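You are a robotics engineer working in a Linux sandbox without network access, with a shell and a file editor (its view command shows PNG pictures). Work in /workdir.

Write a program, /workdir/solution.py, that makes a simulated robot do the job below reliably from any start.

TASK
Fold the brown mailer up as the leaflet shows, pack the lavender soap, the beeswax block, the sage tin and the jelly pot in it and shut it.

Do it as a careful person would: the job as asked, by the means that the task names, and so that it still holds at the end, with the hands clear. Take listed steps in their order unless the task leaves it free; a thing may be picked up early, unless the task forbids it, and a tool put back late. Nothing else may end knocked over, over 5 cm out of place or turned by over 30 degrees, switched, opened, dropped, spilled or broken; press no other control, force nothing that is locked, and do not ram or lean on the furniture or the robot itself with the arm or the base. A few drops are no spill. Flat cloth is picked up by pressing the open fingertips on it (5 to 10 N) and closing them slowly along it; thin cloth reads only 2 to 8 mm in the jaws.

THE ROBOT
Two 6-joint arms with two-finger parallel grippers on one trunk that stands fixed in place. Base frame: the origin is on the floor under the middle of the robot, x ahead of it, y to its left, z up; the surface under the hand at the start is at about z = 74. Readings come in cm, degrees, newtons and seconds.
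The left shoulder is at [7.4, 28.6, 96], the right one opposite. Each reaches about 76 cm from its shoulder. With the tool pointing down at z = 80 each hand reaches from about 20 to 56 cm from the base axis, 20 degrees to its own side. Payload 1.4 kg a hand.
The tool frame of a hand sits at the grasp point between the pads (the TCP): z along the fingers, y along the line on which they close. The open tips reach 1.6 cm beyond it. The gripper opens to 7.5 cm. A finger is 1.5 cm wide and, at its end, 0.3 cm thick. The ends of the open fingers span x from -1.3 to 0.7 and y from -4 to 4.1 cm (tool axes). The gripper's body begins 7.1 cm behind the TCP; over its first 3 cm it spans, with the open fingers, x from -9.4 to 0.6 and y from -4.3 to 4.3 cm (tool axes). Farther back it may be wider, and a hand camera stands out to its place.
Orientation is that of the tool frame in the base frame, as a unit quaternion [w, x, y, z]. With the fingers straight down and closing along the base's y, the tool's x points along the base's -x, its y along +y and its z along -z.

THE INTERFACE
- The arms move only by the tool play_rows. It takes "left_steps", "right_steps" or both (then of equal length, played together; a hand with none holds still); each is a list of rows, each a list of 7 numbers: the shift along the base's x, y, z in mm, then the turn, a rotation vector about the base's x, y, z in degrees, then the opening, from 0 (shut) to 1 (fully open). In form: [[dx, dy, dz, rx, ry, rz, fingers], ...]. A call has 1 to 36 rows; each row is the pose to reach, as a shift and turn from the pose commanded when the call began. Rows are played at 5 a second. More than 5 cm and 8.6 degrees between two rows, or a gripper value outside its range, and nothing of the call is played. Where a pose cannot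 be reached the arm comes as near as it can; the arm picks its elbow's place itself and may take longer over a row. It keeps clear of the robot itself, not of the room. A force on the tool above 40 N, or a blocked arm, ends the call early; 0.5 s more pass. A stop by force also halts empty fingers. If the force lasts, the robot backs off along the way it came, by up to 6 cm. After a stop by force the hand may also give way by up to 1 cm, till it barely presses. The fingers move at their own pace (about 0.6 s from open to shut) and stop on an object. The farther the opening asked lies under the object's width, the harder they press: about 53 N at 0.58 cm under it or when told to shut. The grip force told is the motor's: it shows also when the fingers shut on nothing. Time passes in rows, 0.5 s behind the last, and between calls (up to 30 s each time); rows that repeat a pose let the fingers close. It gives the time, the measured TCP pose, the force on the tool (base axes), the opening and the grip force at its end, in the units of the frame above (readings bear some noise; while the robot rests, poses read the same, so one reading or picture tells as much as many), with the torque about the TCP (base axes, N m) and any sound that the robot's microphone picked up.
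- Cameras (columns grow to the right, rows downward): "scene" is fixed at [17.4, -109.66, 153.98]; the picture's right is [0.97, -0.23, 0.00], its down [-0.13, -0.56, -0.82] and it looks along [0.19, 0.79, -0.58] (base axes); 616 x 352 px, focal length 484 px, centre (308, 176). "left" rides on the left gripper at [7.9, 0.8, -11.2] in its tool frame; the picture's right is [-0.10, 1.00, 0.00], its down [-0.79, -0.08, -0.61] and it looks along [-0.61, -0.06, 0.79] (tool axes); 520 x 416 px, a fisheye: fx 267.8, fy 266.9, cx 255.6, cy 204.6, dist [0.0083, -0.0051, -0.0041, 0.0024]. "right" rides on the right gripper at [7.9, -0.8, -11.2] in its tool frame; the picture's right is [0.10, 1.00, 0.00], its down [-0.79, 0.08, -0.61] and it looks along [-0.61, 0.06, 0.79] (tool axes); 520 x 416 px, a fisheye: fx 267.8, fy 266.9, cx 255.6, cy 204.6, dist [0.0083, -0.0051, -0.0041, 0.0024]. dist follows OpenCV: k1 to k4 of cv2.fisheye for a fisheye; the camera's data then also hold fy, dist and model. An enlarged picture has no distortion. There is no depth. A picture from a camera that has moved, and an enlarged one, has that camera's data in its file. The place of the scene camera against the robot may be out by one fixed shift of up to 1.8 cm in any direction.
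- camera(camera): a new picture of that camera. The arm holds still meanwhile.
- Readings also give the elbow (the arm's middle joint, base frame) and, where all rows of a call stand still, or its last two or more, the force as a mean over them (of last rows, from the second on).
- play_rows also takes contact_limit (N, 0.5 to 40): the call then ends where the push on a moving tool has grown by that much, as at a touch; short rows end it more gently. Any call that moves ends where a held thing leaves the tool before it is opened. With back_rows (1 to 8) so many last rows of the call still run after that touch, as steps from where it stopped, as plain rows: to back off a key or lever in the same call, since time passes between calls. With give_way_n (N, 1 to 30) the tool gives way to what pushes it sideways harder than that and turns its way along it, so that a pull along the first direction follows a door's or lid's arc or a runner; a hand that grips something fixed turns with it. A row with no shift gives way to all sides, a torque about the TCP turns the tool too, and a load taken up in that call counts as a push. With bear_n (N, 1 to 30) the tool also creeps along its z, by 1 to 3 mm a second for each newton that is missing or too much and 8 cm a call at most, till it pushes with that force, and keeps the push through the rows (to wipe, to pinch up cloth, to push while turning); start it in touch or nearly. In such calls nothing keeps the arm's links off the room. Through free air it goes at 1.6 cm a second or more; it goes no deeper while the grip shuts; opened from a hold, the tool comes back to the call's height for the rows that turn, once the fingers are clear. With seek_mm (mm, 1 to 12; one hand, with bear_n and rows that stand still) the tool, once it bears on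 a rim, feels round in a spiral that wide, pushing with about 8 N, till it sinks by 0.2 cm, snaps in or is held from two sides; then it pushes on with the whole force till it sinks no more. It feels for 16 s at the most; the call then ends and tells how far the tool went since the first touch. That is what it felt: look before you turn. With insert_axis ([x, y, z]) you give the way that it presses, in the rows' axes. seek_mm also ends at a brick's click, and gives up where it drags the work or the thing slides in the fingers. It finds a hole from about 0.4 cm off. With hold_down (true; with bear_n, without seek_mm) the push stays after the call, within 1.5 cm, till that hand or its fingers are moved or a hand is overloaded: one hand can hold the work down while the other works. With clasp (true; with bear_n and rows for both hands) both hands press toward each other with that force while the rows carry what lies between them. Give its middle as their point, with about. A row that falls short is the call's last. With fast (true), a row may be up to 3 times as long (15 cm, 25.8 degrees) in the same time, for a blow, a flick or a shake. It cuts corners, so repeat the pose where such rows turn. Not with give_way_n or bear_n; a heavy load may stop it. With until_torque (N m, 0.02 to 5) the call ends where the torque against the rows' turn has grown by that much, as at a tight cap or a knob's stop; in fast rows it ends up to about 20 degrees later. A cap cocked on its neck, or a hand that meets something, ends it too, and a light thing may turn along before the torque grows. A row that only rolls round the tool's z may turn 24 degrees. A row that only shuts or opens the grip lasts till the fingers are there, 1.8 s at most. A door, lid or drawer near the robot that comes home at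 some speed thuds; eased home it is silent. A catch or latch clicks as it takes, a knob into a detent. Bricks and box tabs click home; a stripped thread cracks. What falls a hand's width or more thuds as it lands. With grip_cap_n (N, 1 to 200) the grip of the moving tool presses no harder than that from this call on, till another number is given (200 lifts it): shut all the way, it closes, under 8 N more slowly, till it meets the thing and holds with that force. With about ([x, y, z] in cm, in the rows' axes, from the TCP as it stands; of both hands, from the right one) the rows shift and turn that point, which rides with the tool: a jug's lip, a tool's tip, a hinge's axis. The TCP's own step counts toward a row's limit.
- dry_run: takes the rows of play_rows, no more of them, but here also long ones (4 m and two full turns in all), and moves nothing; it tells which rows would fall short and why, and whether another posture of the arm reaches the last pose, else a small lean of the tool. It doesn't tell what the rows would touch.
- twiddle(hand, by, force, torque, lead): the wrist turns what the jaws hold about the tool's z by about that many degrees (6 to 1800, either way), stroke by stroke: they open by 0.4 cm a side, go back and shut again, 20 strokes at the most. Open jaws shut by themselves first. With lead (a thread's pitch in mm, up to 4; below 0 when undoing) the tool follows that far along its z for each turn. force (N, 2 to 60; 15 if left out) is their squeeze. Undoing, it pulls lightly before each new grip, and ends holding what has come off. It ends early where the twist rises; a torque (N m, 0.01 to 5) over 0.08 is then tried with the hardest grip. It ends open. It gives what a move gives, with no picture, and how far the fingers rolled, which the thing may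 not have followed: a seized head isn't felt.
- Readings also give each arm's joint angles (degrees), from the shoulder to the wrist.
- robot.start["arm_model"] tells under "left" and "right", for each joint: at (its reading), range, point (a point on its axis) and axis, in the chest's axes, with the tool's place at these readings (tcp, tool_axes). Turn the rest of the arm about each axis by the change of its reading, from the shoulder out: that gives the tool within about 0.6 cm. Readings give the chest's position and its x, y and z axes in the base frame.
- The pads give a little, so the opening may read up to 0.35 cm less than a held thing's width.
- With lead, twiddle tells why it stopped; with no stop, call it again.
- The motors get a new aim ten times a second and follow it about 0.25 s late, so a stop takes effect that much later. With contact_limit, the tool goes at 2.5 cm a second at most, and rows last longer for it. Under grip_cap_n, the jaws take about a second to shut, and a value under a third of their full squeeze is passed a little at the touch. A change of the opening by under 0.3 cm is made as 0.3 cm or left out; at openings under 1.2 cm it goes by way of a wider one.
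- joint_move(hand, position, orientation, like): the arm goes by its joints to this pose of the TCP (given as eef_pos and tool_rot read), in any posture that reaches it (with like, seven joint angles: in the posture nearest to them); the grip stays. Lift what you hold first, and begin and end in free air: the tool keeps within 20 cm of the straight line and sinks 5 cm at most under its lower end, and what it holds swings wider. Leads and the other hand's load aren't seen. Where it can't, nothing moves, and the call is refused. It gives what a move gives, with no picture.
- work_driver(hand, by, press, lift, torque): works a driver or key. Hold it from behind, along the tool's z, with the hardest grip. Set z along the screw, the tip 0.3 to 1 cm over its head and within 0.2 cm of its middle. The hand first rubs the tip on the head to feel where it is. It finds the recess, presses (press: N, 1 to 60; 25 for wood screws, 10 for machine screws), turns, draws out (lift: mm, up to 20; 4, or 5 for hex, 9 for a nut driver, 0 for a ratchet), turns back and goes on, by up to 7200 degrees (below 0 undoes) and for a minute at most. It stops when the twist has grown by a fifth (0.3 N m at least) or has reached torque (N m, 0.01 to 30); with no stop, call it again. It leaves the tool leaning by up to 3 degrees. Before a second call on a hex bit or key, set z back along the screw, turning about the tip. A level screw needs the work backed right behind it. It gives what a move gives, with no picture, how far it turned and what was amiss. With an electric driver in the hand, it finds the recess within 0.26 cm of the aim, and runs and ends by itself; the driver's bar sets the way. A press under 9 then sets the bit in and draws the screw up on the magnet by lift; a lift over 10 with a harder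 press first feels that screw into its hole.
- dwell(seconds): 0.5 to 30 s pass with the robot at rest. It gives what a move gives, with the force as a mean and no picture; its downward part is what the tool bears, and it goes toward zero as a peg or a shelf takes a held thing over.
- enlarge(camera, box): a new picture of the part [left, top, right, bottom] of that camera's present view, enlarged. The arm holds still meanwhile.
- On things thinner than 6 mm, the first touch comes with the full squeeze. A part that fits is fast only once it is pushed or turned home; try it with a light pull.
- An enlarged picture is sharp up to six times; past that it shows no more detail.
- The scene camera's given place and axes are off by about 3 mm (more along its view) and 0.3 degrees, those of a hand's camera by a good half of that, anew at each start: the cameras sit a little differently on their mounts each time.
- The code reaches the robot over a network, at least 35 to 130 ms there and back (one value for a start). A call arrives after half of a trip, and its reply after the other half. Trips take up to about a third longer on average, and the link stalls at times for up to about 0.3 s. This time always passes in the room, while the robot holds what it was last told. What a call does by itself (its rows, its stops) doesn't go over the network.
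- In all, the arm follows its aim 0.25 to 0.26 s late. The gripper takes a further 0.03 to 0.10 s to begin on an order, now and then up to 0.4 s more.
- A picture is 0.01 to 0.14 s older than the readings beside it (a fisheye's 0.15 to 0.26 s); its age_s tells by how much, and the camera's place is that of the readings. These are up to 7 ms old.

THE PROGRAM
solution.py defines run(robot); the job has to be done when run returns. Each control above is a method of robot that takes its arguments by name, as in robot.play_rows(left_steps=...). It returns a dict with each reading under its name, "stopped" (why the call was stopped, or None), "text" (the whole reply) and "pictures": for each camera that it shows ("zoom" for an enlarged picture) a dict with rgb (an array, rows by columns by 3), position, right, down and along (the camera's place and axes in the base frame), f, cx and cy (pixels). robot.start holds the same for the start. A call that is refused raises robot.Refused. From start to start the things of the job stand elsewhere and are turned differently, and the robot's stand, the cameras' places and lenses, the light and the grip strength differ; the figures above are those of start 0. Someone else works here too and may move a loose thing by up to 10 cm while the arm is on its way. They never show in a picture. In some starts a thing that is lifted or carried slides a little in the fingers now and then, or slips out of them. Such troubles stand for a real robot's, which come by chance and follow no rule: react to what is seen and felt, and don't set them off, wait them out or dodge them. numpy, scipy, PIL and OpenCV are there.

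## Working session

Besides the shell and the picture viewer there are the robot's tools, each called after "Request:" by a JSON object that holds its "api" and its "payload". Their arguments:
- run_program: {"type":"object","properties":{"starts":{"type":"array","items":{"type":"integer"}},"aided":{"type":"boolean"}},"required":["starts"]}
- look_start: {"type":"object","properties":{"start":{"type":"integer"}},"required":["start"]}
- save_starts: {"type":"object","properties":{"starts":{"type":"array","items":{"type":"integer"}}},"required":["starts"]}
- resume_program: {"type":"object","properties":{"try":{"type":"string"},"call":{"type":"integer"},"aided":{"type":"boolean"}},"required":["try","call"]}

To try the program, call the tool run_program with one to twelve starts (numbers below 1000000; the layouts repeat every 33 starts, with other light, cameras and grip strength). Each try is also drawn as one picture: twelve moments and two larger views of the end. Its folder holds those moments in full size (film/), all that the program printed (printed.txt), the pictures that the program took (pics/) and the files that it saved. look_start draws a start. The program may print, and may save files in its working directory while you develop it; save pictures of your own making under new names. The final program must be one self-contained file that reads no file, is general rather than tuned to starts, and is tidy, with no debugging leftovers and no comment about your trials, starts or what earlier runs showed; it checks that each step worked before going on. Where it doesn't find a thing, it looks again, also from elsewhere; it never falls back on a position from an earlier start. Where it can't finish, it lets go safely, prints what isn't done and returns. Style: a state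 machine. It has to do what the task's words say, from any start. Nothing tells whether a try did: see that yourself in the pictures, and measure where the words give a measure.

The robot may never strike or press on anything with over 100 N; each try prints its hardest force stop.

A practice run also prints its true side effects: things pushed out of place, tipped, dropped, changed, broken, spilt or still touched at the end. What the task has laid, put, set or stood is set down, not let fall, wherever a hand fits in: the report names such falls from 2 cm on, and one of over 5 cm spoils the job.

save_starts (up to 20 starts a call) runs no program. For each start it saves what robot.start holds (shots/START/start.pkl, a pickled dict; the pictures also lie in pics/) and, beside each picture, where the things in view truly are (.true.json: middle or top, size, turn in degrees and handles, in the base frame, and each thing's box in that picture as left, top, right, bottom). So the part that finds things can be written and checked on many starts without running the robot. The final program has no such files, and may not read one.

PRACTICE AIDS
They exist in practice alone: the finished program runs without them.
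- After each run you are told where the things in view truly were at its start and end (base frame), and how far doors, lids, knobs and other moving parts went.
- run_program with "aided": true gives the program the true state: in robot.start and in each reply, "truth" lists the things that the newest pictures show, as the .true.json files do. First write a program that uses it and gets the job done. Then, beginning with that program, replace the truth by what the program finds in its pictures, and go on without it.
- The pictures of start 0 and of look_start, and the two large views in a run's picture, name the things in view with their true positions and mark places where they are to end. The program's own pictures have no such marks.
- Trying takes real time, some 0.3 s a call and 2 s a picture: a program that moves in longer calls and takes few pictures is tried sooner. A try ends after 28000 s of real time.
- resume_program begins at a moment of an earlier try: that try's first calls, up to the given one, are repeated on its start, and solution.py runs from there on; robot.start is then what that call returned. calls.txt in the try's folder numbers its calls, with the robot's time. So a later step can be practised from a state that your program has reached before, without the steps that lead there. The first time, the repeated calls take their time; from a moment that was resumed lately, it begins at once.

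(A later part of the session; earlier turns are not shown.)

```bash
cd /workdir/dev && cat src/e_body.py src/f_plan.py
```

```text
# ---------------------------------------------------------------- moving the arms

OPEN = 7.5
TIP = 1.6
MOST_PUSH = 29.0


class Trouble(Exception):
    """A step did not go as it should."""


class Way:
    """A pose for a tool to pass, with its opening (None: as before) and the force (N) that its tip is to exert."""

    def __init__(self, T, grip=None, push=(0, 0, 0)):
        self.T, self.grip = T, grip
        self.push = np.array(push, float) / max(np.linalg.norm(push) / MOST_PUSH, 1)

    def carried(self, frame):
        return Way(frame @ self.T, self.grip, frame[:3, :3] @ self.push)


def ways(path):
    return [w if isinstance(w, Way) else Way(w) for w in (path if isinstance(path, list) else [path])]


class Arm:
    def __init__(self, side, chain, reply):
        self.side, self.chain = side, chain
        self.read(reply)
        self.rest()
        self.grip = min(self.width, OPEN)

    def read(self, reply):
        self.read_pose = read_pose(reply, self.side)
        self.q, _ = self.chain.solve(self.read_pose, np.array(reply[self.side + '_joint angles'], float)[self.chain.used])
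        self.width = reply[self.side + '_width']
        self.force = np.array(reply[self.side + '_force'], float)

    def rest(self):
        self.command, self.aim, self.lead, self.push = self.read_pose, self.q.copy(), np.zeros(6), np.zeros(3)
        self.adrift = True

    def braced(self, Q, push):
        """The joint angles to ask for, so that the soft joints stand at Q while the tip pushes."""
        R, p, points, axes = self.chain.forward_many(np.atleast_2d(Q))
        torque = np.cross(axes, (p + TIP * R[:, :, 2])[:, None] - points) @ push / 100
        return Q + np.degrees(torque / JOINT_STIFFNESS)

    def commanded(self, aim, lead, push):
        q = self.braced(aim, push)[0] + lead
        return self.chain.forward(np.clip(q, self.chain.range[:, 0] + 2.5, self.chain.range[:, 1] - 2.5))[0]


class Body:
    """The two arms, moved by where their tools truly are."""

    def __init__(self, robot):
        self.robot = robot
        chains = make_chains(robot.start)
        self.arms = {side: Arm(side, chains[side], robot.start) for side in SIDES}
        self.belief = Belief(chains)
        self.reply = robot.start

    def tool(self, side):
        return self.belief.tool(side, self.arms[side].q)

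    def aimed(self, side):
        return self.belief.tool(side, self.arms[side].aim)

    def take(self, reply):
        for side, arm in self.arms.items():
            before = arm.q
            arm.read(reply)
            self.belief.joints_moved(side, arm.q - before)
        self.reply = reply

    def anchor(self, side):
        """Makes the pose at which an arm stands its commanded pose, which a broken-off move leaves unknown."""
        arm = self.arms[side]
        try:
            reply = self.robot.joint_move(hand=side, position=self.reply[side + '_eef_pos'],
                                          orientation=self.reply[side + '_tool_rot'], like=self.reply[side + '_joint angles'])
        except self.robot.Refused:
            return
        arm.rest()
        arm.adrift = False
        self.take(reply)

    def play(self, plans, **options):
        """Plays rows of (joint aim, lead against friction, push, opening) for one or both arms."""
        for first in range(0, len(next(iter(plans.values()))), 36):
            steps, asked = {}, {}
            for side, plan in plans.items():
                arm = self.arms[side]
                asked[side] = [(arm.commanded(*row[:3]), *row) for row in plan[first:first + 36]]
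                steps[side + '_steps'] = [[*(10 * (T[:3, 3] - arm.command[:3, 3])).tolist(),
                                           *np.degrees(rotvec(T[:3, :3] @ arm.command[:3, :3].T)).tolist(),
                                           float(np.clip(grip / OPEN, 0, 1))] for T, _, _, _, grip in asked[side]]
            reply = self.robot.play_rows(**steps, **options)
            self.take(reply)
            short = dict(re.findall(r'(left|right) hand out of reach.*?row (\d+)', reply['text']))
            last = min(map(int, short.values()), default=0) - 1
            for side in plans:
                arm = self.arms[side]
                arm.command, arm.aim, arm.lead, arm.push, arm.grip = asked[side][last]
                if reply['stopped'] or side in short:
                    arm.rest()
            for side in plans:
                if self.arms[side].adrift and not self.arms[side].push.any():
                    self.anchor(side)
            if reply['stopped'] or short:
                return False
        return True

    def move(self, paths, speed=2.5, hold=0, ramp=3.0, leading=0.85, **options):
        """Takes the tools along their ways (base frame), the two in step; speed is in cm a row."""
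        paths = {side: [Way(self.aimed(side), self.arms[side].grip, self.arms[side].push)] + ways(path) for side, path in paths.items()}
        legs = max(len(path) for path in paths.values()) - 1
        counts = np.ones(legs, int)
        for path in paths.values():
            path += [path[-1]] * (legs + 1 - len(path))
            for i, (a, b) in enumerate(zip(path, path[1:])):
                distance, angle = gap(a.T, b.T)
                strain = np.linalg.norm(b.push - a.push)
                counts[i] = max(counts[i], 1 + int(max(distance / speed, angle / min(6.0, 4 * speed)) + strain / ramp))
        plans = {side: [] for side in paths}
        for side, path in paths.items():
            arm = self.arms[side]
            q, lead, grip = arm.aim, arm.lead, arm.grip
            for a, b, count in zip(path, path[1:], counts):
                before, grip = grip, grip if b.grip is None else b.grip
                for s in np.arange(1, count + 1) / count:
                    aim, room = self.belief.joints_for(side, blend(a.T, b.T, s), q)
                    if room < 1.0:
                        raise Trouble(f'the {side} hand cannot reach {np.round(b.T[:3, 3], 1)}')
                    lead = np.clip(lead + np.clip(3 * (aim - q), -0.6, 0.6), -leading * JOINT_FRICTION, leading * JOINT_FRICTION)
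                    q = aim
                    plans[side].append((q, lead, a.push + s * (b.push - a.push), before + s * (grip - before)))
            plans[side] += [plans[side][-1]] * hold
        return self.play(plans, **options)

    def follow(self, side, path, grip):
        """Takes one arm through these postures."""
        arm = self.arms[side]
        plan, lead = [], arm.lead
        for a, b in zip(path, path[1:]):
            poses = [arm.chain.forward(a + s * (b - a))[0] for s in np.linspace(0, 1, 9)]
            distance, angle = 8 * np.max([gap(A, B) for A, B in zip(poses, poses[1:])], axis=0)
            count = 1 + int(max(distance / 2.6, angle / 6.0))
            for s in np.arange(1, count + 1) / count:
                lead = np.clip(lead + np.clip(3 * (b - a) / count, -0.6, 0.6), -0.85 * JOINT_FRICTION, 0.85 * JOINT_FRICTION)
                plan.append((a + s * (b - a), lead, np.zeros(3)))
            if len(path) > 2:
                plan.append(plan[-1])
        grips = np.linspace(arm.grip, grip, len(plan) + 1)[1:]
        return self.play({side: [(*row, g) for row, g in zip(plan, grips)]})

    def settle(self, sides, within=0.12, tries=3):
        """Works off what joint friction has left between aim and reading; in free air only."""
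        for _ in range(tries):
            plans = {}
            for side in sides:
                arm = self.arms[side]
                distance, angle = gap(self.tool(side), self.aimed(side))
                if distance > within or angle > 10 * within:
                    miss = arm.aim - arm.q
                    pull = arm.lead + miss
                    back = (miss * pull < 0.25 * JOINT_FRICTION * np.abs(miss)) & (np.abs(miss) > 0.15)
                    lead = np.where(back, np.sign(miss) * 0.7 * JOINT_FRICTION, arm.lead + 0.9 * miss)
                    plans[side] = [(arm.aim, np.clip(lead, -2.5 * JOINT_FRICTION, 2.5 * JOINT_FRICTION), arm.push, arm.grip)]
            if not plans:
                return
            self.play(plans)

    def felt(self, side, height):
        """The lowest corner of the fingertips rests on something of this height."""
        arm = self.arms[side]
        corners = apply(self.tool(side), [(x, y * (arm.width / 2 + t), TIP) for x in (-0.6, 0.6) for y in (-1, 1) for t in (0, 0.3)])
        lowest = corners[corners[:, 2].argmin()]
        miss = height - lowest[2]
        if abs(miss) < 1.0:
            self.belief = self.belief.measured(self.belief.arm_jacobian(side, arm.q, lowest)[2], miss, 0.05)
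        return miss

    def shoot(self, side):
        view = View(self.robot.camera(camera=side)['pictures'][side])
        prepare(view)
        arm = self.arms[side]
        return dict(side=side, view=view, q=arm.q.copy(), mount=inverse(arm.read_pose) @ view.read_pose)

    def digest(self, shot):
        self.belief, share = observe(self.belief, shot)
        return share


# ---------------------------------------------------------------- keeping clear of things

PLATE_FRONT, PLATE_TOP = 15.0, 90.5
BLADE = ((1.2, -0.5, 0.4), (0.0, -1.5, 0.55), (-1.5, -2.8, 1.0), (-3.0, -4.0, 1.5), (-4.4, -5.4, 2.1), (-5.6, -8.2, 2.3))


def hand_balls(width):
    """Balls (x, y, z, radius; tool frame) that fill the hand, the fingers first."""
    fingers = [(x, s * min(width / 2 + t / 2, 4.3 - t / 2), z, max(t / 2, 0.3))
               for z, far, t in BLADE for s in (1, -1)
               for x in np.linspace(0.65 - max(t / 2, 0.3), far, 2 + int(-far / 1.8))]
    body = [(x, y, -7.55, 1.25) for x in (-8.3, -5.7, -3.1, -0.5) for y in (-3.2, -1.1, 1.1, 3.2)]
    wrist = [(-4.45, 0, z, 3.2) for z in (-11.0, -14.5, -18.0)]
    camera = [(7.9, 0, -11.2, 2.2), (4.5, 0, -11.3, 1.0), (2.5, 0, -11.3, 1.0), (0, 0, -11.3, 1.5)]
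    return np.array(fingers + body + wrist + camera), len(fingers)


def arm_balls(belief, side, Q, width, load=None):
    """Centres (postures, balls, 3) and radii of the balls that fill hand and forearm."""
    joints, foot, tip = belief.errors(side)
    R, p, points, axes = belief.chains[side].forward_many(np.atleast_2d(Q) + joints)
    balls, _ = hand_balls(width)
    if load is not None:
        balls = np.vstack([balls, load])
    s = np.linspace(0, 1, 6)[None, :, None]
    centres = np.concatenate([np.einsum('nij,mj->nmi', R, balls[:, :3] + tip) + p[:, None],
                              points[:, 2:3] * (1 - s) + points[:, 3:4] * s,
                              points[:, 4:5] + np.array([0.0, 3.8])[:, None] * axes[:, 4:5]], axis=1) + foot
    return centres, np.r_[balls[:, 3], 6.5, 6.5, 6.0, 5.2, 4.4, 4.4, 3.8, 4.3]


def room_needed(width, count):
    """Room (cm) that each of an arm's balls should keep from the things; none for the fingertips."""
    balls, _ = hand_balls(width)
    away = np.hypot(balls[:, 0], TIP - balls[:, 2])
    return np.r_[np.where(away < 2.0, 0.0, np.minimum(0.13 * away, 1.3)), np.full(count - len(balls), 1.5)]


def penalty(ratio):
    """Small where there is more room than needed (ratio 1), steep where there is none."""
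    return np.exp(np.minimum(3 * (0.5 - ratio), 8))


def make_panel_points(step=0.7):
    grid = np.stack(np.meshgrid(np.arange(-13, 31, step), np.arange(-24, 24, step)), -1).reshape(-1, 2)
    points = {}
    for i, name in enumerate(NAMES):
        inner = grid[inside_outline(PANELS[name][3], grid)]
        points[name] = np.vstack([np.c_[inner, np.full(len(inner), CARD / 2)], EDGE_PLACE[EDGE_PANEL == i]])
    return points


PANEL_POINTS = make_panel_points()


def mailer_points(box, angles, names=NAMES):
    poses = panel_poses(angles)
    return np.vstack([apply(box @ poses[name], PANEL_POINTS[name]) for name in names])


def room_to_plate(centres, radii):
    beyond = np.maximum(centres[..., [0, 2]] - (PLATE_FRONT, PLATE_TOP), 0)
    return (np.linalg.norm(beyond, axis=-1) - radii).min(axis=-1)


def room_between(centres, radii, others):
    """Per posture, the room between its balls and other balls (x, y, z, radius)."""
    room = np.full(len(centres), 50.0)
    for k in np.flatnonzero(radii > 0.5) if len(others) else ():
        room = np.minimum(room, (cdist(centres[:, k], others[:, :3]) - others[:, 3]).min(axis=1) - radii[k])
    return room


class Route:
    """Finds a way in joint space that keeps one arm off the table, the robot and a cloud of points."""

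    def __init__(self, belief, side, width, cloud, other, load=None):
        self.belief, self.side, self.width, self.load = belief, side, width, load
        self.tree, self.other = cKDTree(cloud), other
        self.range = belief.chains[side].range + (6, -6)
        self.random = np.random.default_rng(0)

    def room(self, Q):
        """Per posture: room (cm) to the things, the table, the robot's plate and the other arm."""
        centres, radii = arm_balls(self.belief, self.side, Q, self.width, self.load)
        things = (self.tree.query(centres, distance_upper_bound=12.0)[0] - radii).min(axis=1)
        table = (centres[..., 2] - radii).min(axis=1) - TABLE
        return np.c_[things, table, room_to_plate(centres, radii), room_between(centres, radii, self.other)]

    def free(self, a, b):
        count = 2 + int(np.abs(b - a) @ (0.9, 0.9, 0.8, 0.5, 0.4, 0.25) / 1.2)
        Q = a + np.linspace(0, 1, count)[:, None] * (b - a)
        need = np.tile((2.2, 2.0, 1.0, 3.5), (count, 1))
        for end, room in self.ends:
            away = np.abs(Q - end) @ (0.7, 0.7, 0.6, 0.4, 0.3, 0.15)
            need = np.minimum(need, room - 0.25 + 0.12 * np.maximum(away[:, None] - 3, 0))
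        return (self.room(Q[::4]) >= need[::4]).all() and (self.room(Q) >= need).all()

    def find(self, start, goal):
        self.ends = list(zip((start, goal), self.room(np.array([start, goal]))))
        if self.free(start, goal):
            return [start, goal]
        trees = [[[start]], [[goal]]]
        for attempt in range(700):
            mine, theirs = trees[attempt % 2], trees[1 - attempt % 2]
            spread = np.array([14, 14, 16, 18, 18, 20]) * min(0.4 + attempt / 60, 2.0)
            aim = start + self.random.random() * (goal - start) + spread * self.random.normal(size=6)
            aim = np.clip(aim, *self.range.T)
            branch = min(mine, key=lambda path: np.abs(path[-1] - aim).sum())
            reach = np.abs(aim - branch[-1]).max()
            aim = branch[-1] + (aim - branch[-1]) * min(1.0, self.random.uniform(4, 40) / reach)
            if not self.free(branch[-1], aim):
                continue
            mine.append(branch + [aim])
            for path in sorted(theirs, key=lambda path: np.abs(path[-1] - aim).sum())[:2]:
                if self.free(aim, path[-1]):
                    whole = mine[-1] + path[::-1]
                    return self.shortened(whole if attempt % 2 == 0 else whole[::-1])
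        return None

    def shortened(self, path):
        for _ in range(2):
            path = [a + s * (b - a) for a, b in zip(path, path[1:]) for s in (0, 0.5)] + [path[-1]]
            short, i = [path[0]], 0
            while i < len(path) - 1:
                i = next((j for j in range(len(path) - 1, i + 1, -1) if self.free(path[i], path[j])), i + 1)
                short.append(path[i])
            path = short
        return path


# ---------------------------------------------------------------- choosing how a hand stands

AWKWARD = 3.0
NOTHING = np.zeros((0, 4))
EYE, SIGHT = np.array([7.9, 0, -11.2]), unit([-0.3, 0, 1])


def hand(tip, along, back):
    """Tool pose with the fingers' ends at tip, pointing along, the camera's side towards back."""
    z = unit(along)
    x = unit(np.asarray(back, float) - z * np.dot(back, z))
    return pose(np.array([x, np.cross(z, x), z]).T, np.asarray(tip, float) - TIP * z)


def pad(tip, along, back, push, width):
    """The same for the open finger whose inner face leads in the direction of push."""
    T = hand(tip, along, back)
    return T @ pose(p=np.sign(T[:3, 1] @ push) * width / 2 * Y)


def drawn_back(T, distance):
    return T @ pose(p=-distance * Z)


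def leaning(towards, degrees):
    """Finger direction: down, leaning by degrees towards a heading."""
    return heading(towards) * np.sin(np.radians(degrees)) - Z * np.cos(np.radians(degrees))


def slanting(ahead, left):
    """Finger direction: down, leaning by these degrees towards x and towards y."""
    return unit([np.tan(np.radians(ahead)), np.tan(np.radians(left)), -1])


def make_attitudes():
    """Turns of a hand: fingers down or leaning by up to 70 degrees, rolled in steps of 20."""
    return np.array([turn(heading(towards + 90), -lean) @ turn(Z, back) @ np.diag([1.0, -1, -1])
                     for lean in range(0, 71, 10)
                     for towards in np.linspace(0, 360, max(1, round(36 * np.sin(np.radians(lean)))), endpoint=False)
                     for back in range(0, 360, 20)])


ATTITUDES = make_attitudes()


def touching(point, towards, attitudes=ATTITUDES):
    """Poses, one for each attitude, in which the shut fingertips touch this point as they push towards a direction."""
    poses = np.tile(np.eye(4), (len(attitudes), 1, 1))
    slopes = towards @ attitudes[:, :, :2]
    corner = np.einsum('nij,nj->ni', attitudes[:, :, :2], np.clip(8 * slopes, -1, 1) * (0.6, 0.3))
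    poses[:, :3, :3] = attitudes
    poses[:, :3, 3] = point - corner - TIP * attitudes[:, :, 2]
    return poses


def viewing(point, distance, attitudes=ATTITUDES):
    """Poses, one for each attitude, in which the hand's camera has a free view of a point."""
    poses = np.tile(np.eye(4), (len(attitudes), 1, 1))
    poses[:, :3, :3] = attitudes
    poses[:, :3, 3] = point - attitudes @ (EYE + distance * SIGHT)
    return poses


class Station:
    """Poses (mailer frame) among which a hand is to choose at one point of its way. folds: the fold angles that
    will have changed by then; spare: the panels that the hand is to touch there."""

    def __init__(self, poses, grip=0.0, push=(0, 0, 0), folds=None, spare=(), dislike=0.0):
        self.poses, self.grip, self.push = np.array(poses), grip, np.array(push, float)
        self.folds, self.spare, self.dislike = folds or {}, spare, dislike + np.zeros(len(poses))

    def way(self, i):
        return Way(self.poses[i], self.grip, self.push)


class Course:
    """The pose that a hand has chosen at each of its stations, and the greatest awkwardness among them."""

    def __init__(self, side, stations, picks, cost):
        self.side, self.stations, self.picks, self.cost = side, stations, picks, cost
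        self.ways = [station.way(i) for station, i in zip(stations, picks)]


class Planner(Body):
    """Chooses poses and routes that keep clear of the mailer, the other things and the robot."""

    def __init__(self, robot):
        super().__init__(robot)
        self.cloud = np.array([[200.0, 0, 0]])

    def balls(self, side, Q=None, width=None):
        arm = self.arms[side]
        Q = np.vstack([arm.q, arm.braced(arm.aim, arm.push)]) if Q is None else Q
        centres, radii = arm_balls(self.belief, side, Q, arm.width if width is None else width)
        balls = np.c_[centres.reshape(-1, 3), np.tile(radii, len(centres))]
        return balls[balls[:, 3] > 0.5]

    def swept(self, course):
        """Balls that fill the room which an arm takes up along its course."""
        box, balls = self.belief.box, []
        for way in course.ways:
            q = self.belief.postures(course.side, box @ way.T[None])[0]
            balls.append(self.balls(course.side, np.vstack([q, self.arms[course.side].braced(q, box[:3, :3] @ way.push)]), way.grip))
        balls = np.vstack(balls)
        return balls[np.unique(np.round(balls * (1, 1, 1, 10)), axis=0, return_index=True)[1]]

    def mailer(self, folds=None, spare=()):
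        return mailer_points(self.belief.box, {**self.belief.angles, **(folds or {})}, [name for name in NAMES if name not in spare])

    def awkwardness(self, side, station, others=NOTHING, cloud=NOTHING[:, :3], wanted=True):
        """For each pose of a station, a cost that grows as it nears the joints' ends, the things, the robot or other balls."""
        arm, box = self.arms[side], self.belief.box
        Q, room = self.belief.postures(side, box @ station.poses)
        braced = arm.braced(Q, box[:3, :3] @ station.push)
        room = np.minimum(room, arm.chain.room(braced) + 2)
        total = np.full(len(Q), np.inf)
        i = np.flatnonzero((room > 3) & np.isfinite(station.dislike) & wanted)
        if not len(i):
            return total
        centres, radii = arm_balls(self.belief, side, Q[i], station.grip)
        need = room_needed(station.grip, len(radii))
        k = need > 0
        card = cKDTree(np.vstack([self.mailer(station.folds, station.spare), cloud])).query(centres[:, k], distance_upper_bound=9.0)[0]
        free = np.minimum(card - CARD / 2, centres[:, k, 2] - TABLE) - radii[k]
        cost = penalty(room[i] / 14) + penalty((free / need[k]).min(axis=1)) + station.dislike[i]
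        keep = cost < max(cost.min(), AWKWARD) + 2
        i, cost, centres = i[keep], cost[keep], centres[keep]
        free = cKDTree(self.cloud).query(centres, distance_upper_bound=9.0)[0] - radii
        both = np.concatenate([centres, arm_balls(self.belief, side, braced[i], station.grip)[0]], axis=1), np.r_[radii, radii]
        total[i] = (cost + penalty((free / np.maximum(need, 0.4)).min(axis=1))
                    + penalty((room_between(*both, others) - 1.5) / 3) + penalty((room_to_plate(*both) - 1) / 2))
        return total

    def plan_rigid(self, side, stations, **surroundings):
        """The course that takes the same pose of each station, with the least awkwardness."""
        costs = []
        for station in stations:
            costs.append(self.awkwardness(side, station, wanted=np.isfinite(costs[-1]) if costs else True, **surroundings))
        best = int(np.argmin(np.mean(costs, axis=0) + np.max(costs, axis=0)))
        return Course(side, stations, [best] * len(stations), max(cost[best] for cost in costs))

    def plan_supple(self, side, stations, **surroundings):
        """The course with the least awkwardness and turning in all."""
        costs = [self.awkwardness(side, station, **surroundings) for station in stations]
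        usable = [np.argsort(cost)[:max(1, min(500, np.isfinite(cost).sum()))] for cost in costs]
        quats = [Rot.from_matrix(station.poses[i, :3, :3]).as_quat() for station, i in zip(stations, usable)]
        total, came = costs[0][usable[0]], []
        for k in range(1, len(stations)):
            turned = 2 * np.degrees(np.arccos(np.minimum(np.abs(quats[k - 1] @ quats[k].T), 1)))
            paths = total[:, None] + (turned / 32) ** 2 + np.maximum(turned - 35, 0)
            came.append(paths.argmin(axis=0))
            total = paths.min(axis=0) + costs[k][usable[k]]
        chain = [int(total.argmin())]
        for step in reversed(came):
            chain.insert(0, step[chain[0]])
        picks = [i[k] for i, k in zip(usable, chain)]
        return Course(side, stations, picks, max(total.min() / len(stations), *(cost[i] for cost, i in zip(costs, picks))))

    def posture(self, side, T):
        q, room = self.belief.joints_for(side, T, None)
        if room < 1.0:
            raise Trouble(f'the {side} hand cannot reach {np.round(T[:3, 3], 1)}')
        return q

    def route(self, side, way, load=None):
        """Postures that take one tool through free air to a pose (base frame); None if no way is found."""
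        arm = self.arms[side]
        width = max(arm.grip if way.grip is None else way.grip, arm.width)
        route = Route(self.belief, side, width, np.vstack([self.cloud, self.mailer()]), self.balls(OTHER[side]), load)
        return route.find(arm.aim, self.posture(side, way.T))
```

```bash
cd /workdir/dev && cat src/g_things.py src/h_look.py
```

```text
# ---------------------------------------------------------------- the goods

WORK_AREA = 10, 78, 62


def plum(brown, green):
    return ramp(0.25 * brown - green, 0.08, 0.15) * ramp(-green, -0.02, 0.04) * ramp(brown, 0.02, 0.12)


def sage(brown, green):
    return ramp(green - 0.3 * brown, 0.02, 0.12) * ramp(-brown, -0.7, -0.5)


def lavender(brown, green):
    return ramp(-green - 0.4 * brown, 0.06, 0.2)


def honey(brown, green):
    return ramp(brown, 0.55, 1.0) * ramp(green - 0.19 * brown, 0.02, 0.09)


def prism_edges(corners, low, high, step=0.6):
    """Samples (point, way along, normals of the two faces, way out) on the edges of an upright prism."""
    rows = []
    normals = [np.cross(unit(b - a), Z) for a, b in zip(corners, np.roll(corners, -1, axis=0))]
    for a, b, n, before in zip(corners, np.roll(corners, -1, axis=0), normals, np.roll(normals, 1, axis=0)):
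        for p, q, m in ((a + low * Z, b + low * Z, -Z), (a + high * Z, b + high * Z, Z), (a + low * Z, a + high * Z, before)):
            count = max(1, round(np.linalg.norm(q - p) / step))
            rows += [(p + (k + 0.5) / count * (q - p), (q - p) / count, n, m, n + m) for k in range(count)]
    return np.array(rows)


def painted(edges, face, out):
    """The same samples as the border of a colour on one of their faces."""
    return np.stack([edges[:, 0], edges[:, 1], edges[:, face], 0 * edges[:, 0], edges[:, out]], axis=1)


def circle(diameter):
    return np.array([heading(a) for a in range(0, 360, 15)]) * diameter / 2


def oblong(length, width):
    return np.array([(1, 1, 0), (-1, 1, 0), (-1, -1, 0), (1, -1, 0)]) * (length / 2, width / 2, 0)


class Thing:
    """One of the goods. Its frame lies in the middle of its underside, x along its length."""

    def __init__(self, name, size, tint, tinted, plain=np.zeros((0, 5, 3))):
        """tinted: the edges at which its colour ends; plain: the other edges of its outline."""
        self.name, self.size, self.round, self.tint = name, np.array(size), size[0] == size[1], tint
        self.edges, self.tinted = np.vstack([tinted, plain]), np.arange(len(tinted) + len(plain)) < len(tinted)
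        rim = prism_edges(circle(size[0]) if self.round else oblong(*size[:2]), 0, 0)[:, 0]
        self.shell = np.unique(np.vstack([rim + z * Z for z in np.linspace(0.3, size[2], 5)] + [rim * k + size[2] * Z for k in (0.3, 0.65)]), axis=0)
        self.pose = None

    def likeness(self, view, poses, reach):
        """For each of its poses (camera's frame), how well the picture bears out its colour's border and its outline."""
        points, along, first, second, out = np.einsum('kij,mnj->nkmi', poses[:, :3, :3], self.edges, optimize=True)
        points = points + poses[:, None, :3, 3]
        across = np.cross(along, points)
        length = np.linalg.norm(across, axis=2) + 1e-9
        weights = length * (((first * points).sum(axis=2) < 0) != ((second * points).sum(axis=2) < 0))
        across *= (np.sign((across * out).sum(axis=2)) * reach / view.f[0] * np.linalg.norm(points, axis=2) / length)[..., None]
        soft = cv2.GaussianBlur(view.colours, (0, 0), 0.8)
        image = cv2.GaussianBlur(np.dstack([view.colours, self.tint(soft[..., 1], soft[..., 2])]), (0, 0), reach / 2.5)
        step = sample(image, view.project(points - across)) - sample(image, view.project(points + across))
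        values = np.where(self.tinted, step[..., 3], ramp(np.abs(step[..., :3]) @ (0.7, 1, 2), 0.05, 0.4))
        shares = [(values * weights)[:, k].sum(axis=1) / (weights[:, k].sum(axis=1) + 1e-9) for k in (self.tinted, ~self.tinted) if k.any()]
        return np.mean(shares, axis=0)

    def fit(self, view, camera, guess, shift, rise, degrees):
        """Its pose near a guess (both in the camera pose's frame of reference), and how well it fits."""
        random, best = np.random.default_rng(0), np.zeros((1, 4))
        spread = np.array([shift, shift, rise, 0 if self.round else degrees])
        pixels = view.f[0] / np.linalg.norm(guess[:3, 3] - camera[:3, 3])
        for count, scale, reach in ((400, 1.0, 0.45), (200, 0.3, 0.25), (120, 0.1, 0.12), (80, 0.04, 0.12)):
            draws = np.vstack([best, best[random.integers(len(best), size=count)] + scale * random.normal(size=(count, 4))])
            poses = np.tile(np.eye(4), (len(draws), 1, 1))
            poses[:, :3, :3], poses[:, :3, 3] = turns(Z, draws[:, 3] * spread[3]).as_matrix(), draws[:, :3] * spread[:3]
            scores = self.likeness(view, inverse(camera) @ guess @ poses, max(reach * pixels, 1.8))
            order = np.argsort(0.01 * draws[:, 2] ** 2 - scores)
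            best = draws[order[:8]]
        return guess @ poses[order[0]], scores[order[0]]

    def sightings(self, view, camera):
        """Poses on the table (base frame) at which the picture may show it, with their scores."""
        soft = cv2.GaussianBlur(view.colours, (0, 0), 1.2)
        glow = cv2.GaussianBlur(self.tint(soft[..., 1], soft[..., 2]) * ramp(soft[..., 0], -1.9, -1.5), (0, 0), 5)
        rows, columns = np.nonzero((glow == cv2.dilate(glow, np.ones((25, 25), np.uint8))) & (glow > 0.04))
        found = []
        for k in np.argsort(-glow[rows, columns]):
            ray = camera[:3, :3] @ view.rays([columns[k], rows[k]])
            place = camera[:3, 3] + ray * (TABLE + self.size[2] / 2 - camera[2, 3]) / min(ray[2], -1e-3)
            if WORK_AREA[0] < place[0] < WORK_AREA[1] and abs(place[1]) < WORK_AREA[2] and ray[2] < -0.45 and len(found) < 4:
                ring = view.project(apply(inverse(camera), place + np.vstack([circle(self.size[0] + d) for d in (3, 6)])))
                ground = ramp(sample(view.bare + view.card, ring[None]).mean(), 0.4, 0.75)
                if ground > 0:
                    place, score = self.fit(view, camera, flat_pose(*place[:2], 0), 1.3, 0.8, 90)
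                    found.append((place, score * ground))
        return found

    def points(self):
        return apply(self.pose, self.shell)

    def held(self, lean):
        """The tool's pose (own frame) as it holds the thing by its sides, the fingers leaning like this."""
        along = leaning(0, lean)
        tip = self.size[2] / 2 * Z + 0.7 * along
        tip[2] = max(tip[2], 0.5 + 0.6 * abs(along[0]))
        return hand(tip, along, -X)

    def load(self, lean):
        """Balls (tool frame) that fill it as it is held."""
        radius = self.size[2] / 2 + 0.3
        reach = np.maximum(self.size[:2] / 2 - 0.7 * radius, 0)
        centres = [(x * reach[0], y * reach[1], self.size[2] / 2) for x in (-1, 0, 1) for y in (-1, 1)]
        return np.c_[apply(inverse(self.held(lean)), centres), np.full(6, radius)]

    def settings(self):
        """The ways in which it can be taken up or set down, turned and a little tilted, and how bad each is."""
        yaws = range(0, 360, 15 if self.round else 180)
        tilts = [(X, 0)] + [(X, a * s) for a in (6, 12, 17, 24, 30) for s in (1, -1)] + [(Y, 8), (Y, -8)]
        poses = [pose(turn(Z, yaw) @ turn(axis, tilt), abs(np.radians(tilt)) * (self.size[1::-1] @ axis[:2]) / 2 * Z)
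                 for yaw in yaws for axis, tilt in tilts]
        return np.array(poses), np.array([(tilt / 20) ** 2 for _ in yaws for _, tilt in tilts])


def make_things():
    jar, lid = prism_edges(circle(3.95), 0.1, 3.0), prism_edges(circle(4.2), 3.0, 3.85)
    band, bar = prism_edges(oblong(2.95, 4.3), 0.1, 2.38), prism_edges(oblong(6.8, 4.2), 0.1, 2.3)
    ends = band[:, 2:4, 0] != 0
    return [Thing('jelly pot', (4.3, 4.3, 3.9), plum, painted(jar[jar[:, 3, 2] != 0], 2, 3), np.vstack([jar[jar[:, 3, 2] < 1], lid[lid[:, 3, 2] > -1]])),
            Thing('sage tin', (4.9, 4.9, 2.4), sage, prism_edges(circle(4.75), 0.08, 2.38)),
            Thing('lavender soap', (7.0, 4.4, 2.4), lavender,
                  np.vstack([band[~ends.any(axis=1)], painted(band[ends[:, 0]], 3, 2), painted(band[ends[:, 1]], 2, 3)]), bar[np.abs(bar[:, 0, 0]) > 1.5]),
            Thing('beeswax block', (6.4, 3.2, 2.0), honey, prism_edges(oblong(6.28, 3.08), 0.06, 1.94))]


# ---------------------------------------------------------------- moving about and looking

SURVEY = (42, 2), (34, 30), (56, 28)
WIDER_SURVEY = (24, 46), (46, 48), (62, 12), (30, 14)


class Lookout(Planner):
    """Moves the hands in the mailer's frame, and keeps track of the mailer and the goods."""

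    def __init__(self, robot):
        super().__init__(robot)
        self.things = make_things()
        self.busy = set()
        self.shots = []
        self.lenses = {side: View(robot.start['pictures'][side]) for side in SIDES}
        self.mounts = {side: inverse(self.arms[side].read_pose) @ self.lenses[side].read_pose for side in SIDES}
        self.far_end = None

    def here(self, side):
        return inverse(self.belief.box) @ self.tool(side)

    def meant(self, side):
        return inverse(self.belief.box) @ self.aimed(side)

    def tip(self, side):
        return apply(self.here(side), TIP * Z)

    def go(self, paths, **options):
        return self.move({side: [way.carried(self.belief.box) for way in ways(path)] for side, path in paths.items()}, **options)

    def grip(self, sides, width, **options):
        self.go({side: Way(self.meant(side), width) for side in sides}, hold=3, **options)

    def bring(self, side, way, load=None):
        """Takes a hand to a pose through free air; the other hand makes room if it is idle."""
        way, other = way.carried(self.belief.box), OTHER[side]
        centres, radii = arm_balls(self.belief, side, self.posture(side, way.T), OPEN)
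        if room_between(centres, radii, self.balls(other))[0] < 5:
            self.retire(other)
        path = self.route(side, way, load)
        if path is None and other not in self.busy:
            self.retire(other)
            path = self.route(side, way, load)
        if path is None or not self.follow(side, path, self.arms[side].grip if way.grip is None else way.grip):
            raise Trouble(f'the {side} hand did not get to {np.round(way.T[:3, 3], 1)}')

    def retire(self, side):
        s = SIGN[side]
        way = Way(hand((31, 29 * s, TABLE + 21), leaning(-50 * s, 28), heading(150 * s)))
        if side not in self.busy and gap(way.T, self.aimed(side))[0] > 1.5:
            path = self.route(side, way)
            if path is None or not self.follow(side, path, 0):
                raise Trouble(f'the {side} hand cannot get out of the way')

    def withdraw(self, side, distance, rise=0.0):
        """Draws the fingers back along their length, as far as the arm reaches."""
        poses = np.array([shifted(drawn_back(self.aimed(side), s * distance), s * rise * Z) for s in np.linspace(1, 0, 10)])
        reached = self.belief.postures(side, poses)[1] > 3
        if reached.any():
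            self.move({side: poses[reached.argmax()]}, speed=1.5)

    def mind(self, but=None):
        """Has the hands keep off the goods, and off whatever stands behind the place where the blank lay."""
        goods = [thing.points() for thing in self.things if thing.pose is not None and thing is not but]
        behind = np.array([(self.far_end + 2 + 0.6 * z, y, TABLE + z) for y in range(-34, 35, 2) for z in range(0, 30, 2)])
        for thing in self.things:
            if thing.pose is not None:
                behind = behind[np.linalg.norm(behind - thing.pose[:3, 3], axis=1) > 8]
        self.cloud = np.vstack([behind] + goods)

    def sight(self, shot):
        return shot['view'], self.belief.tool(shot['side'], shot['q']) @ shot['mount']

    def overlook(self, side, point, distance, slant=0):
        """A picture from above a point (base frame), or from so many degrees off the vertical."""
        poses = viewing(np.array(point, float), distance)
        moved = np.abs(self.belief.postures(side, poses)[0] - self.arms[side].q).max(axis=1)
        off = np.degrees(np.arccos(-(ATTITUDES @ SIGHT)[:, 2])) - slant
        course = self.plan_rigid(side, [Station(inverse(self.belief.box) @ poses, dislike=(off / 36) ** 2 + moved / 300)])
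        if course.cost < AWKWARD:
            self.bring(side, course.ways[0])
        return self.shoot(side)

    def watch(self, side):
        """Looks at the mailer from where a hand is; it must lie about where it was."""
        shot = self.shoot(side)
        share = self.digest(shot)
        if share is not None and share < FOUND:
            self.belief.nudged(1.2, 4)
            self.belief.loosen([name for name, angle in self.belief.angles.items() if abs(angle) > 5], 6)
            if (self.digest(shot) or 0) < FOUND:
                raise Trouble('the mailer is not where it was')
        return shot

    def locate_mailer(self, shots, shift, degrees):
        """Searches these pictures for the mailer; tells whether it was found."""
        before = self.belief.copy()
        self.belief.box = search_mailer([self.sight(shot) for shot in shots], self.belief.angles, self.belief.box, shift, degrees)
        self.belief.forget_place(2.0, 4.0)
        if max(self.digest(shot) or 0 for shot in shots) > 0.6:
            return True
        self.belief = before
        return False

    def locate_goods(self, shots):
        """Takes each missing thing to lie where these pictures agree best that it does."""
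        for thing in reversed(self.things):
            if thing.pose is None:
                taken = np.array([other.pose[:3, 3] for other in self.things if other.pose is not None] + [0 * Z])
                found = [(place, score) for shot in shots for place, score in thing.sightings(*self.sight(shot))
                         if cdist([place[:3, 3]], taken).min() > 3.2]
                if found:
                    places, scores = map(np.array, zip(*found))
                    votes = (cdist(places[:, :2, 3], places[:, :2, 3]) < 4.5) * scores ** 2
                    near = votes[votes.sum(axis=1).argmax()]
                    if near.sum() > thing.least ** 2:
                        thing.pose = flat_pose(*(near @ places[:, :2, 3] / near.sum()), yaw_of(places[near.argmax()]))

    def clearness(self, side, T, name, angle):
        """How much a hand's camera would tell of a fold."""
        view, camera, angles = self.lenses[side], T @ self.mounts[side], {**self.belief.angles, name: angle}
        edges = visible_edges(view, camera, angles)
        edges = subset(edges, edges['pixel'][:, 1] < 160 + 1.4 * np.abs(edges['pixel'][:, 0] - view.centre[0]))
        balls = self.balls(OTHER[side])
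        centres = apply(inverse(self.belief.box @ camera), balls[:, :3])
        along = np.clip(edges['point'] @ centres.T / dots(edges['point'], edges['point'])[:, None], 0, 1)
        edges = subset(edges, (np.linalg.norm(along[..., None] * edges['point'][:, None] - centres, axis=2) > balls[:, 3] + 0.5).all(axis=1))
        slopes = np.minimum(np.abs(edge_slopes(view, camera, angles, edges)[1][:, NAMES.index(name)]), 1)
        return slopes ** 2 @ np.where(edges['outline'], 1, 0.4) * min(edges['outline'].sum() / 80, 1)

    def vantage(self, side, name, used):
        """A pose from which a fold shows well, unlike those that were used."""
        angle = self.belief.angles[name]
        middle = apply(panel_poses(self.belief.angles)[name], PANEL_POINTS[name].mean(axis=0))
        station = Station(viewing(middle, 25))
        cost = self.awkwardness(side, station, self.balls(OTHER[side]))
        cost += np.abs(self.belief.postures(side, self.belief.box @ station.poses)[0] - self.arms[side].q).max(axis=1) / 200
        cost += 3 * (cKDTree(self.mailer()).query(apply(self.belief.box, station.poses[:, :3, 3]))[0] < 5)
        for T in used:
            cost += 3 * (ATTITUDES @ SIGHT @ (T[:3, :3] @ SIGHT) > 0.9)
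        order = np.argsort(cost)[:max(1, (cost < 1.3).sum())]
        picks = order[np.unique(np.round(3.5 * ATTITUDES[order] @ SIGHT), axis=0, return_index=True)[1]]
        return station.poses[min(picks, key=lambda i: cost[i] - sum(np.log(0.3 + self.clearness(side, station.poses[i], name, a))
                                                                    for a in (angle, angle - 20)))]

    def inspect(self, side, name):
        """Measures a fold, from new places till a picture agrees with what was expected or with another picture."""
        guesses, used = [(self.belief.angles[name], max(1.5 * self.belief.doubts[name], 6))], []
        for _ in range(4):
            used.append(self.vantage(side, name, used))
            self.bring(side, Way(used[-1], 0))
            self.belief.expect(name, guesses[0][0], 35)
            self.watch(side)
            angle = self.belief.angles[name]
            if self.belief.doubts[name] < 6:
                if any(abs(angle - guess) < within for guess, within in guesses):
                    return angle
                guesses.append((angle, 6))
        self.belief.expect(name, guesses[-1][0], 8)
        return guesses[-1][0]
```

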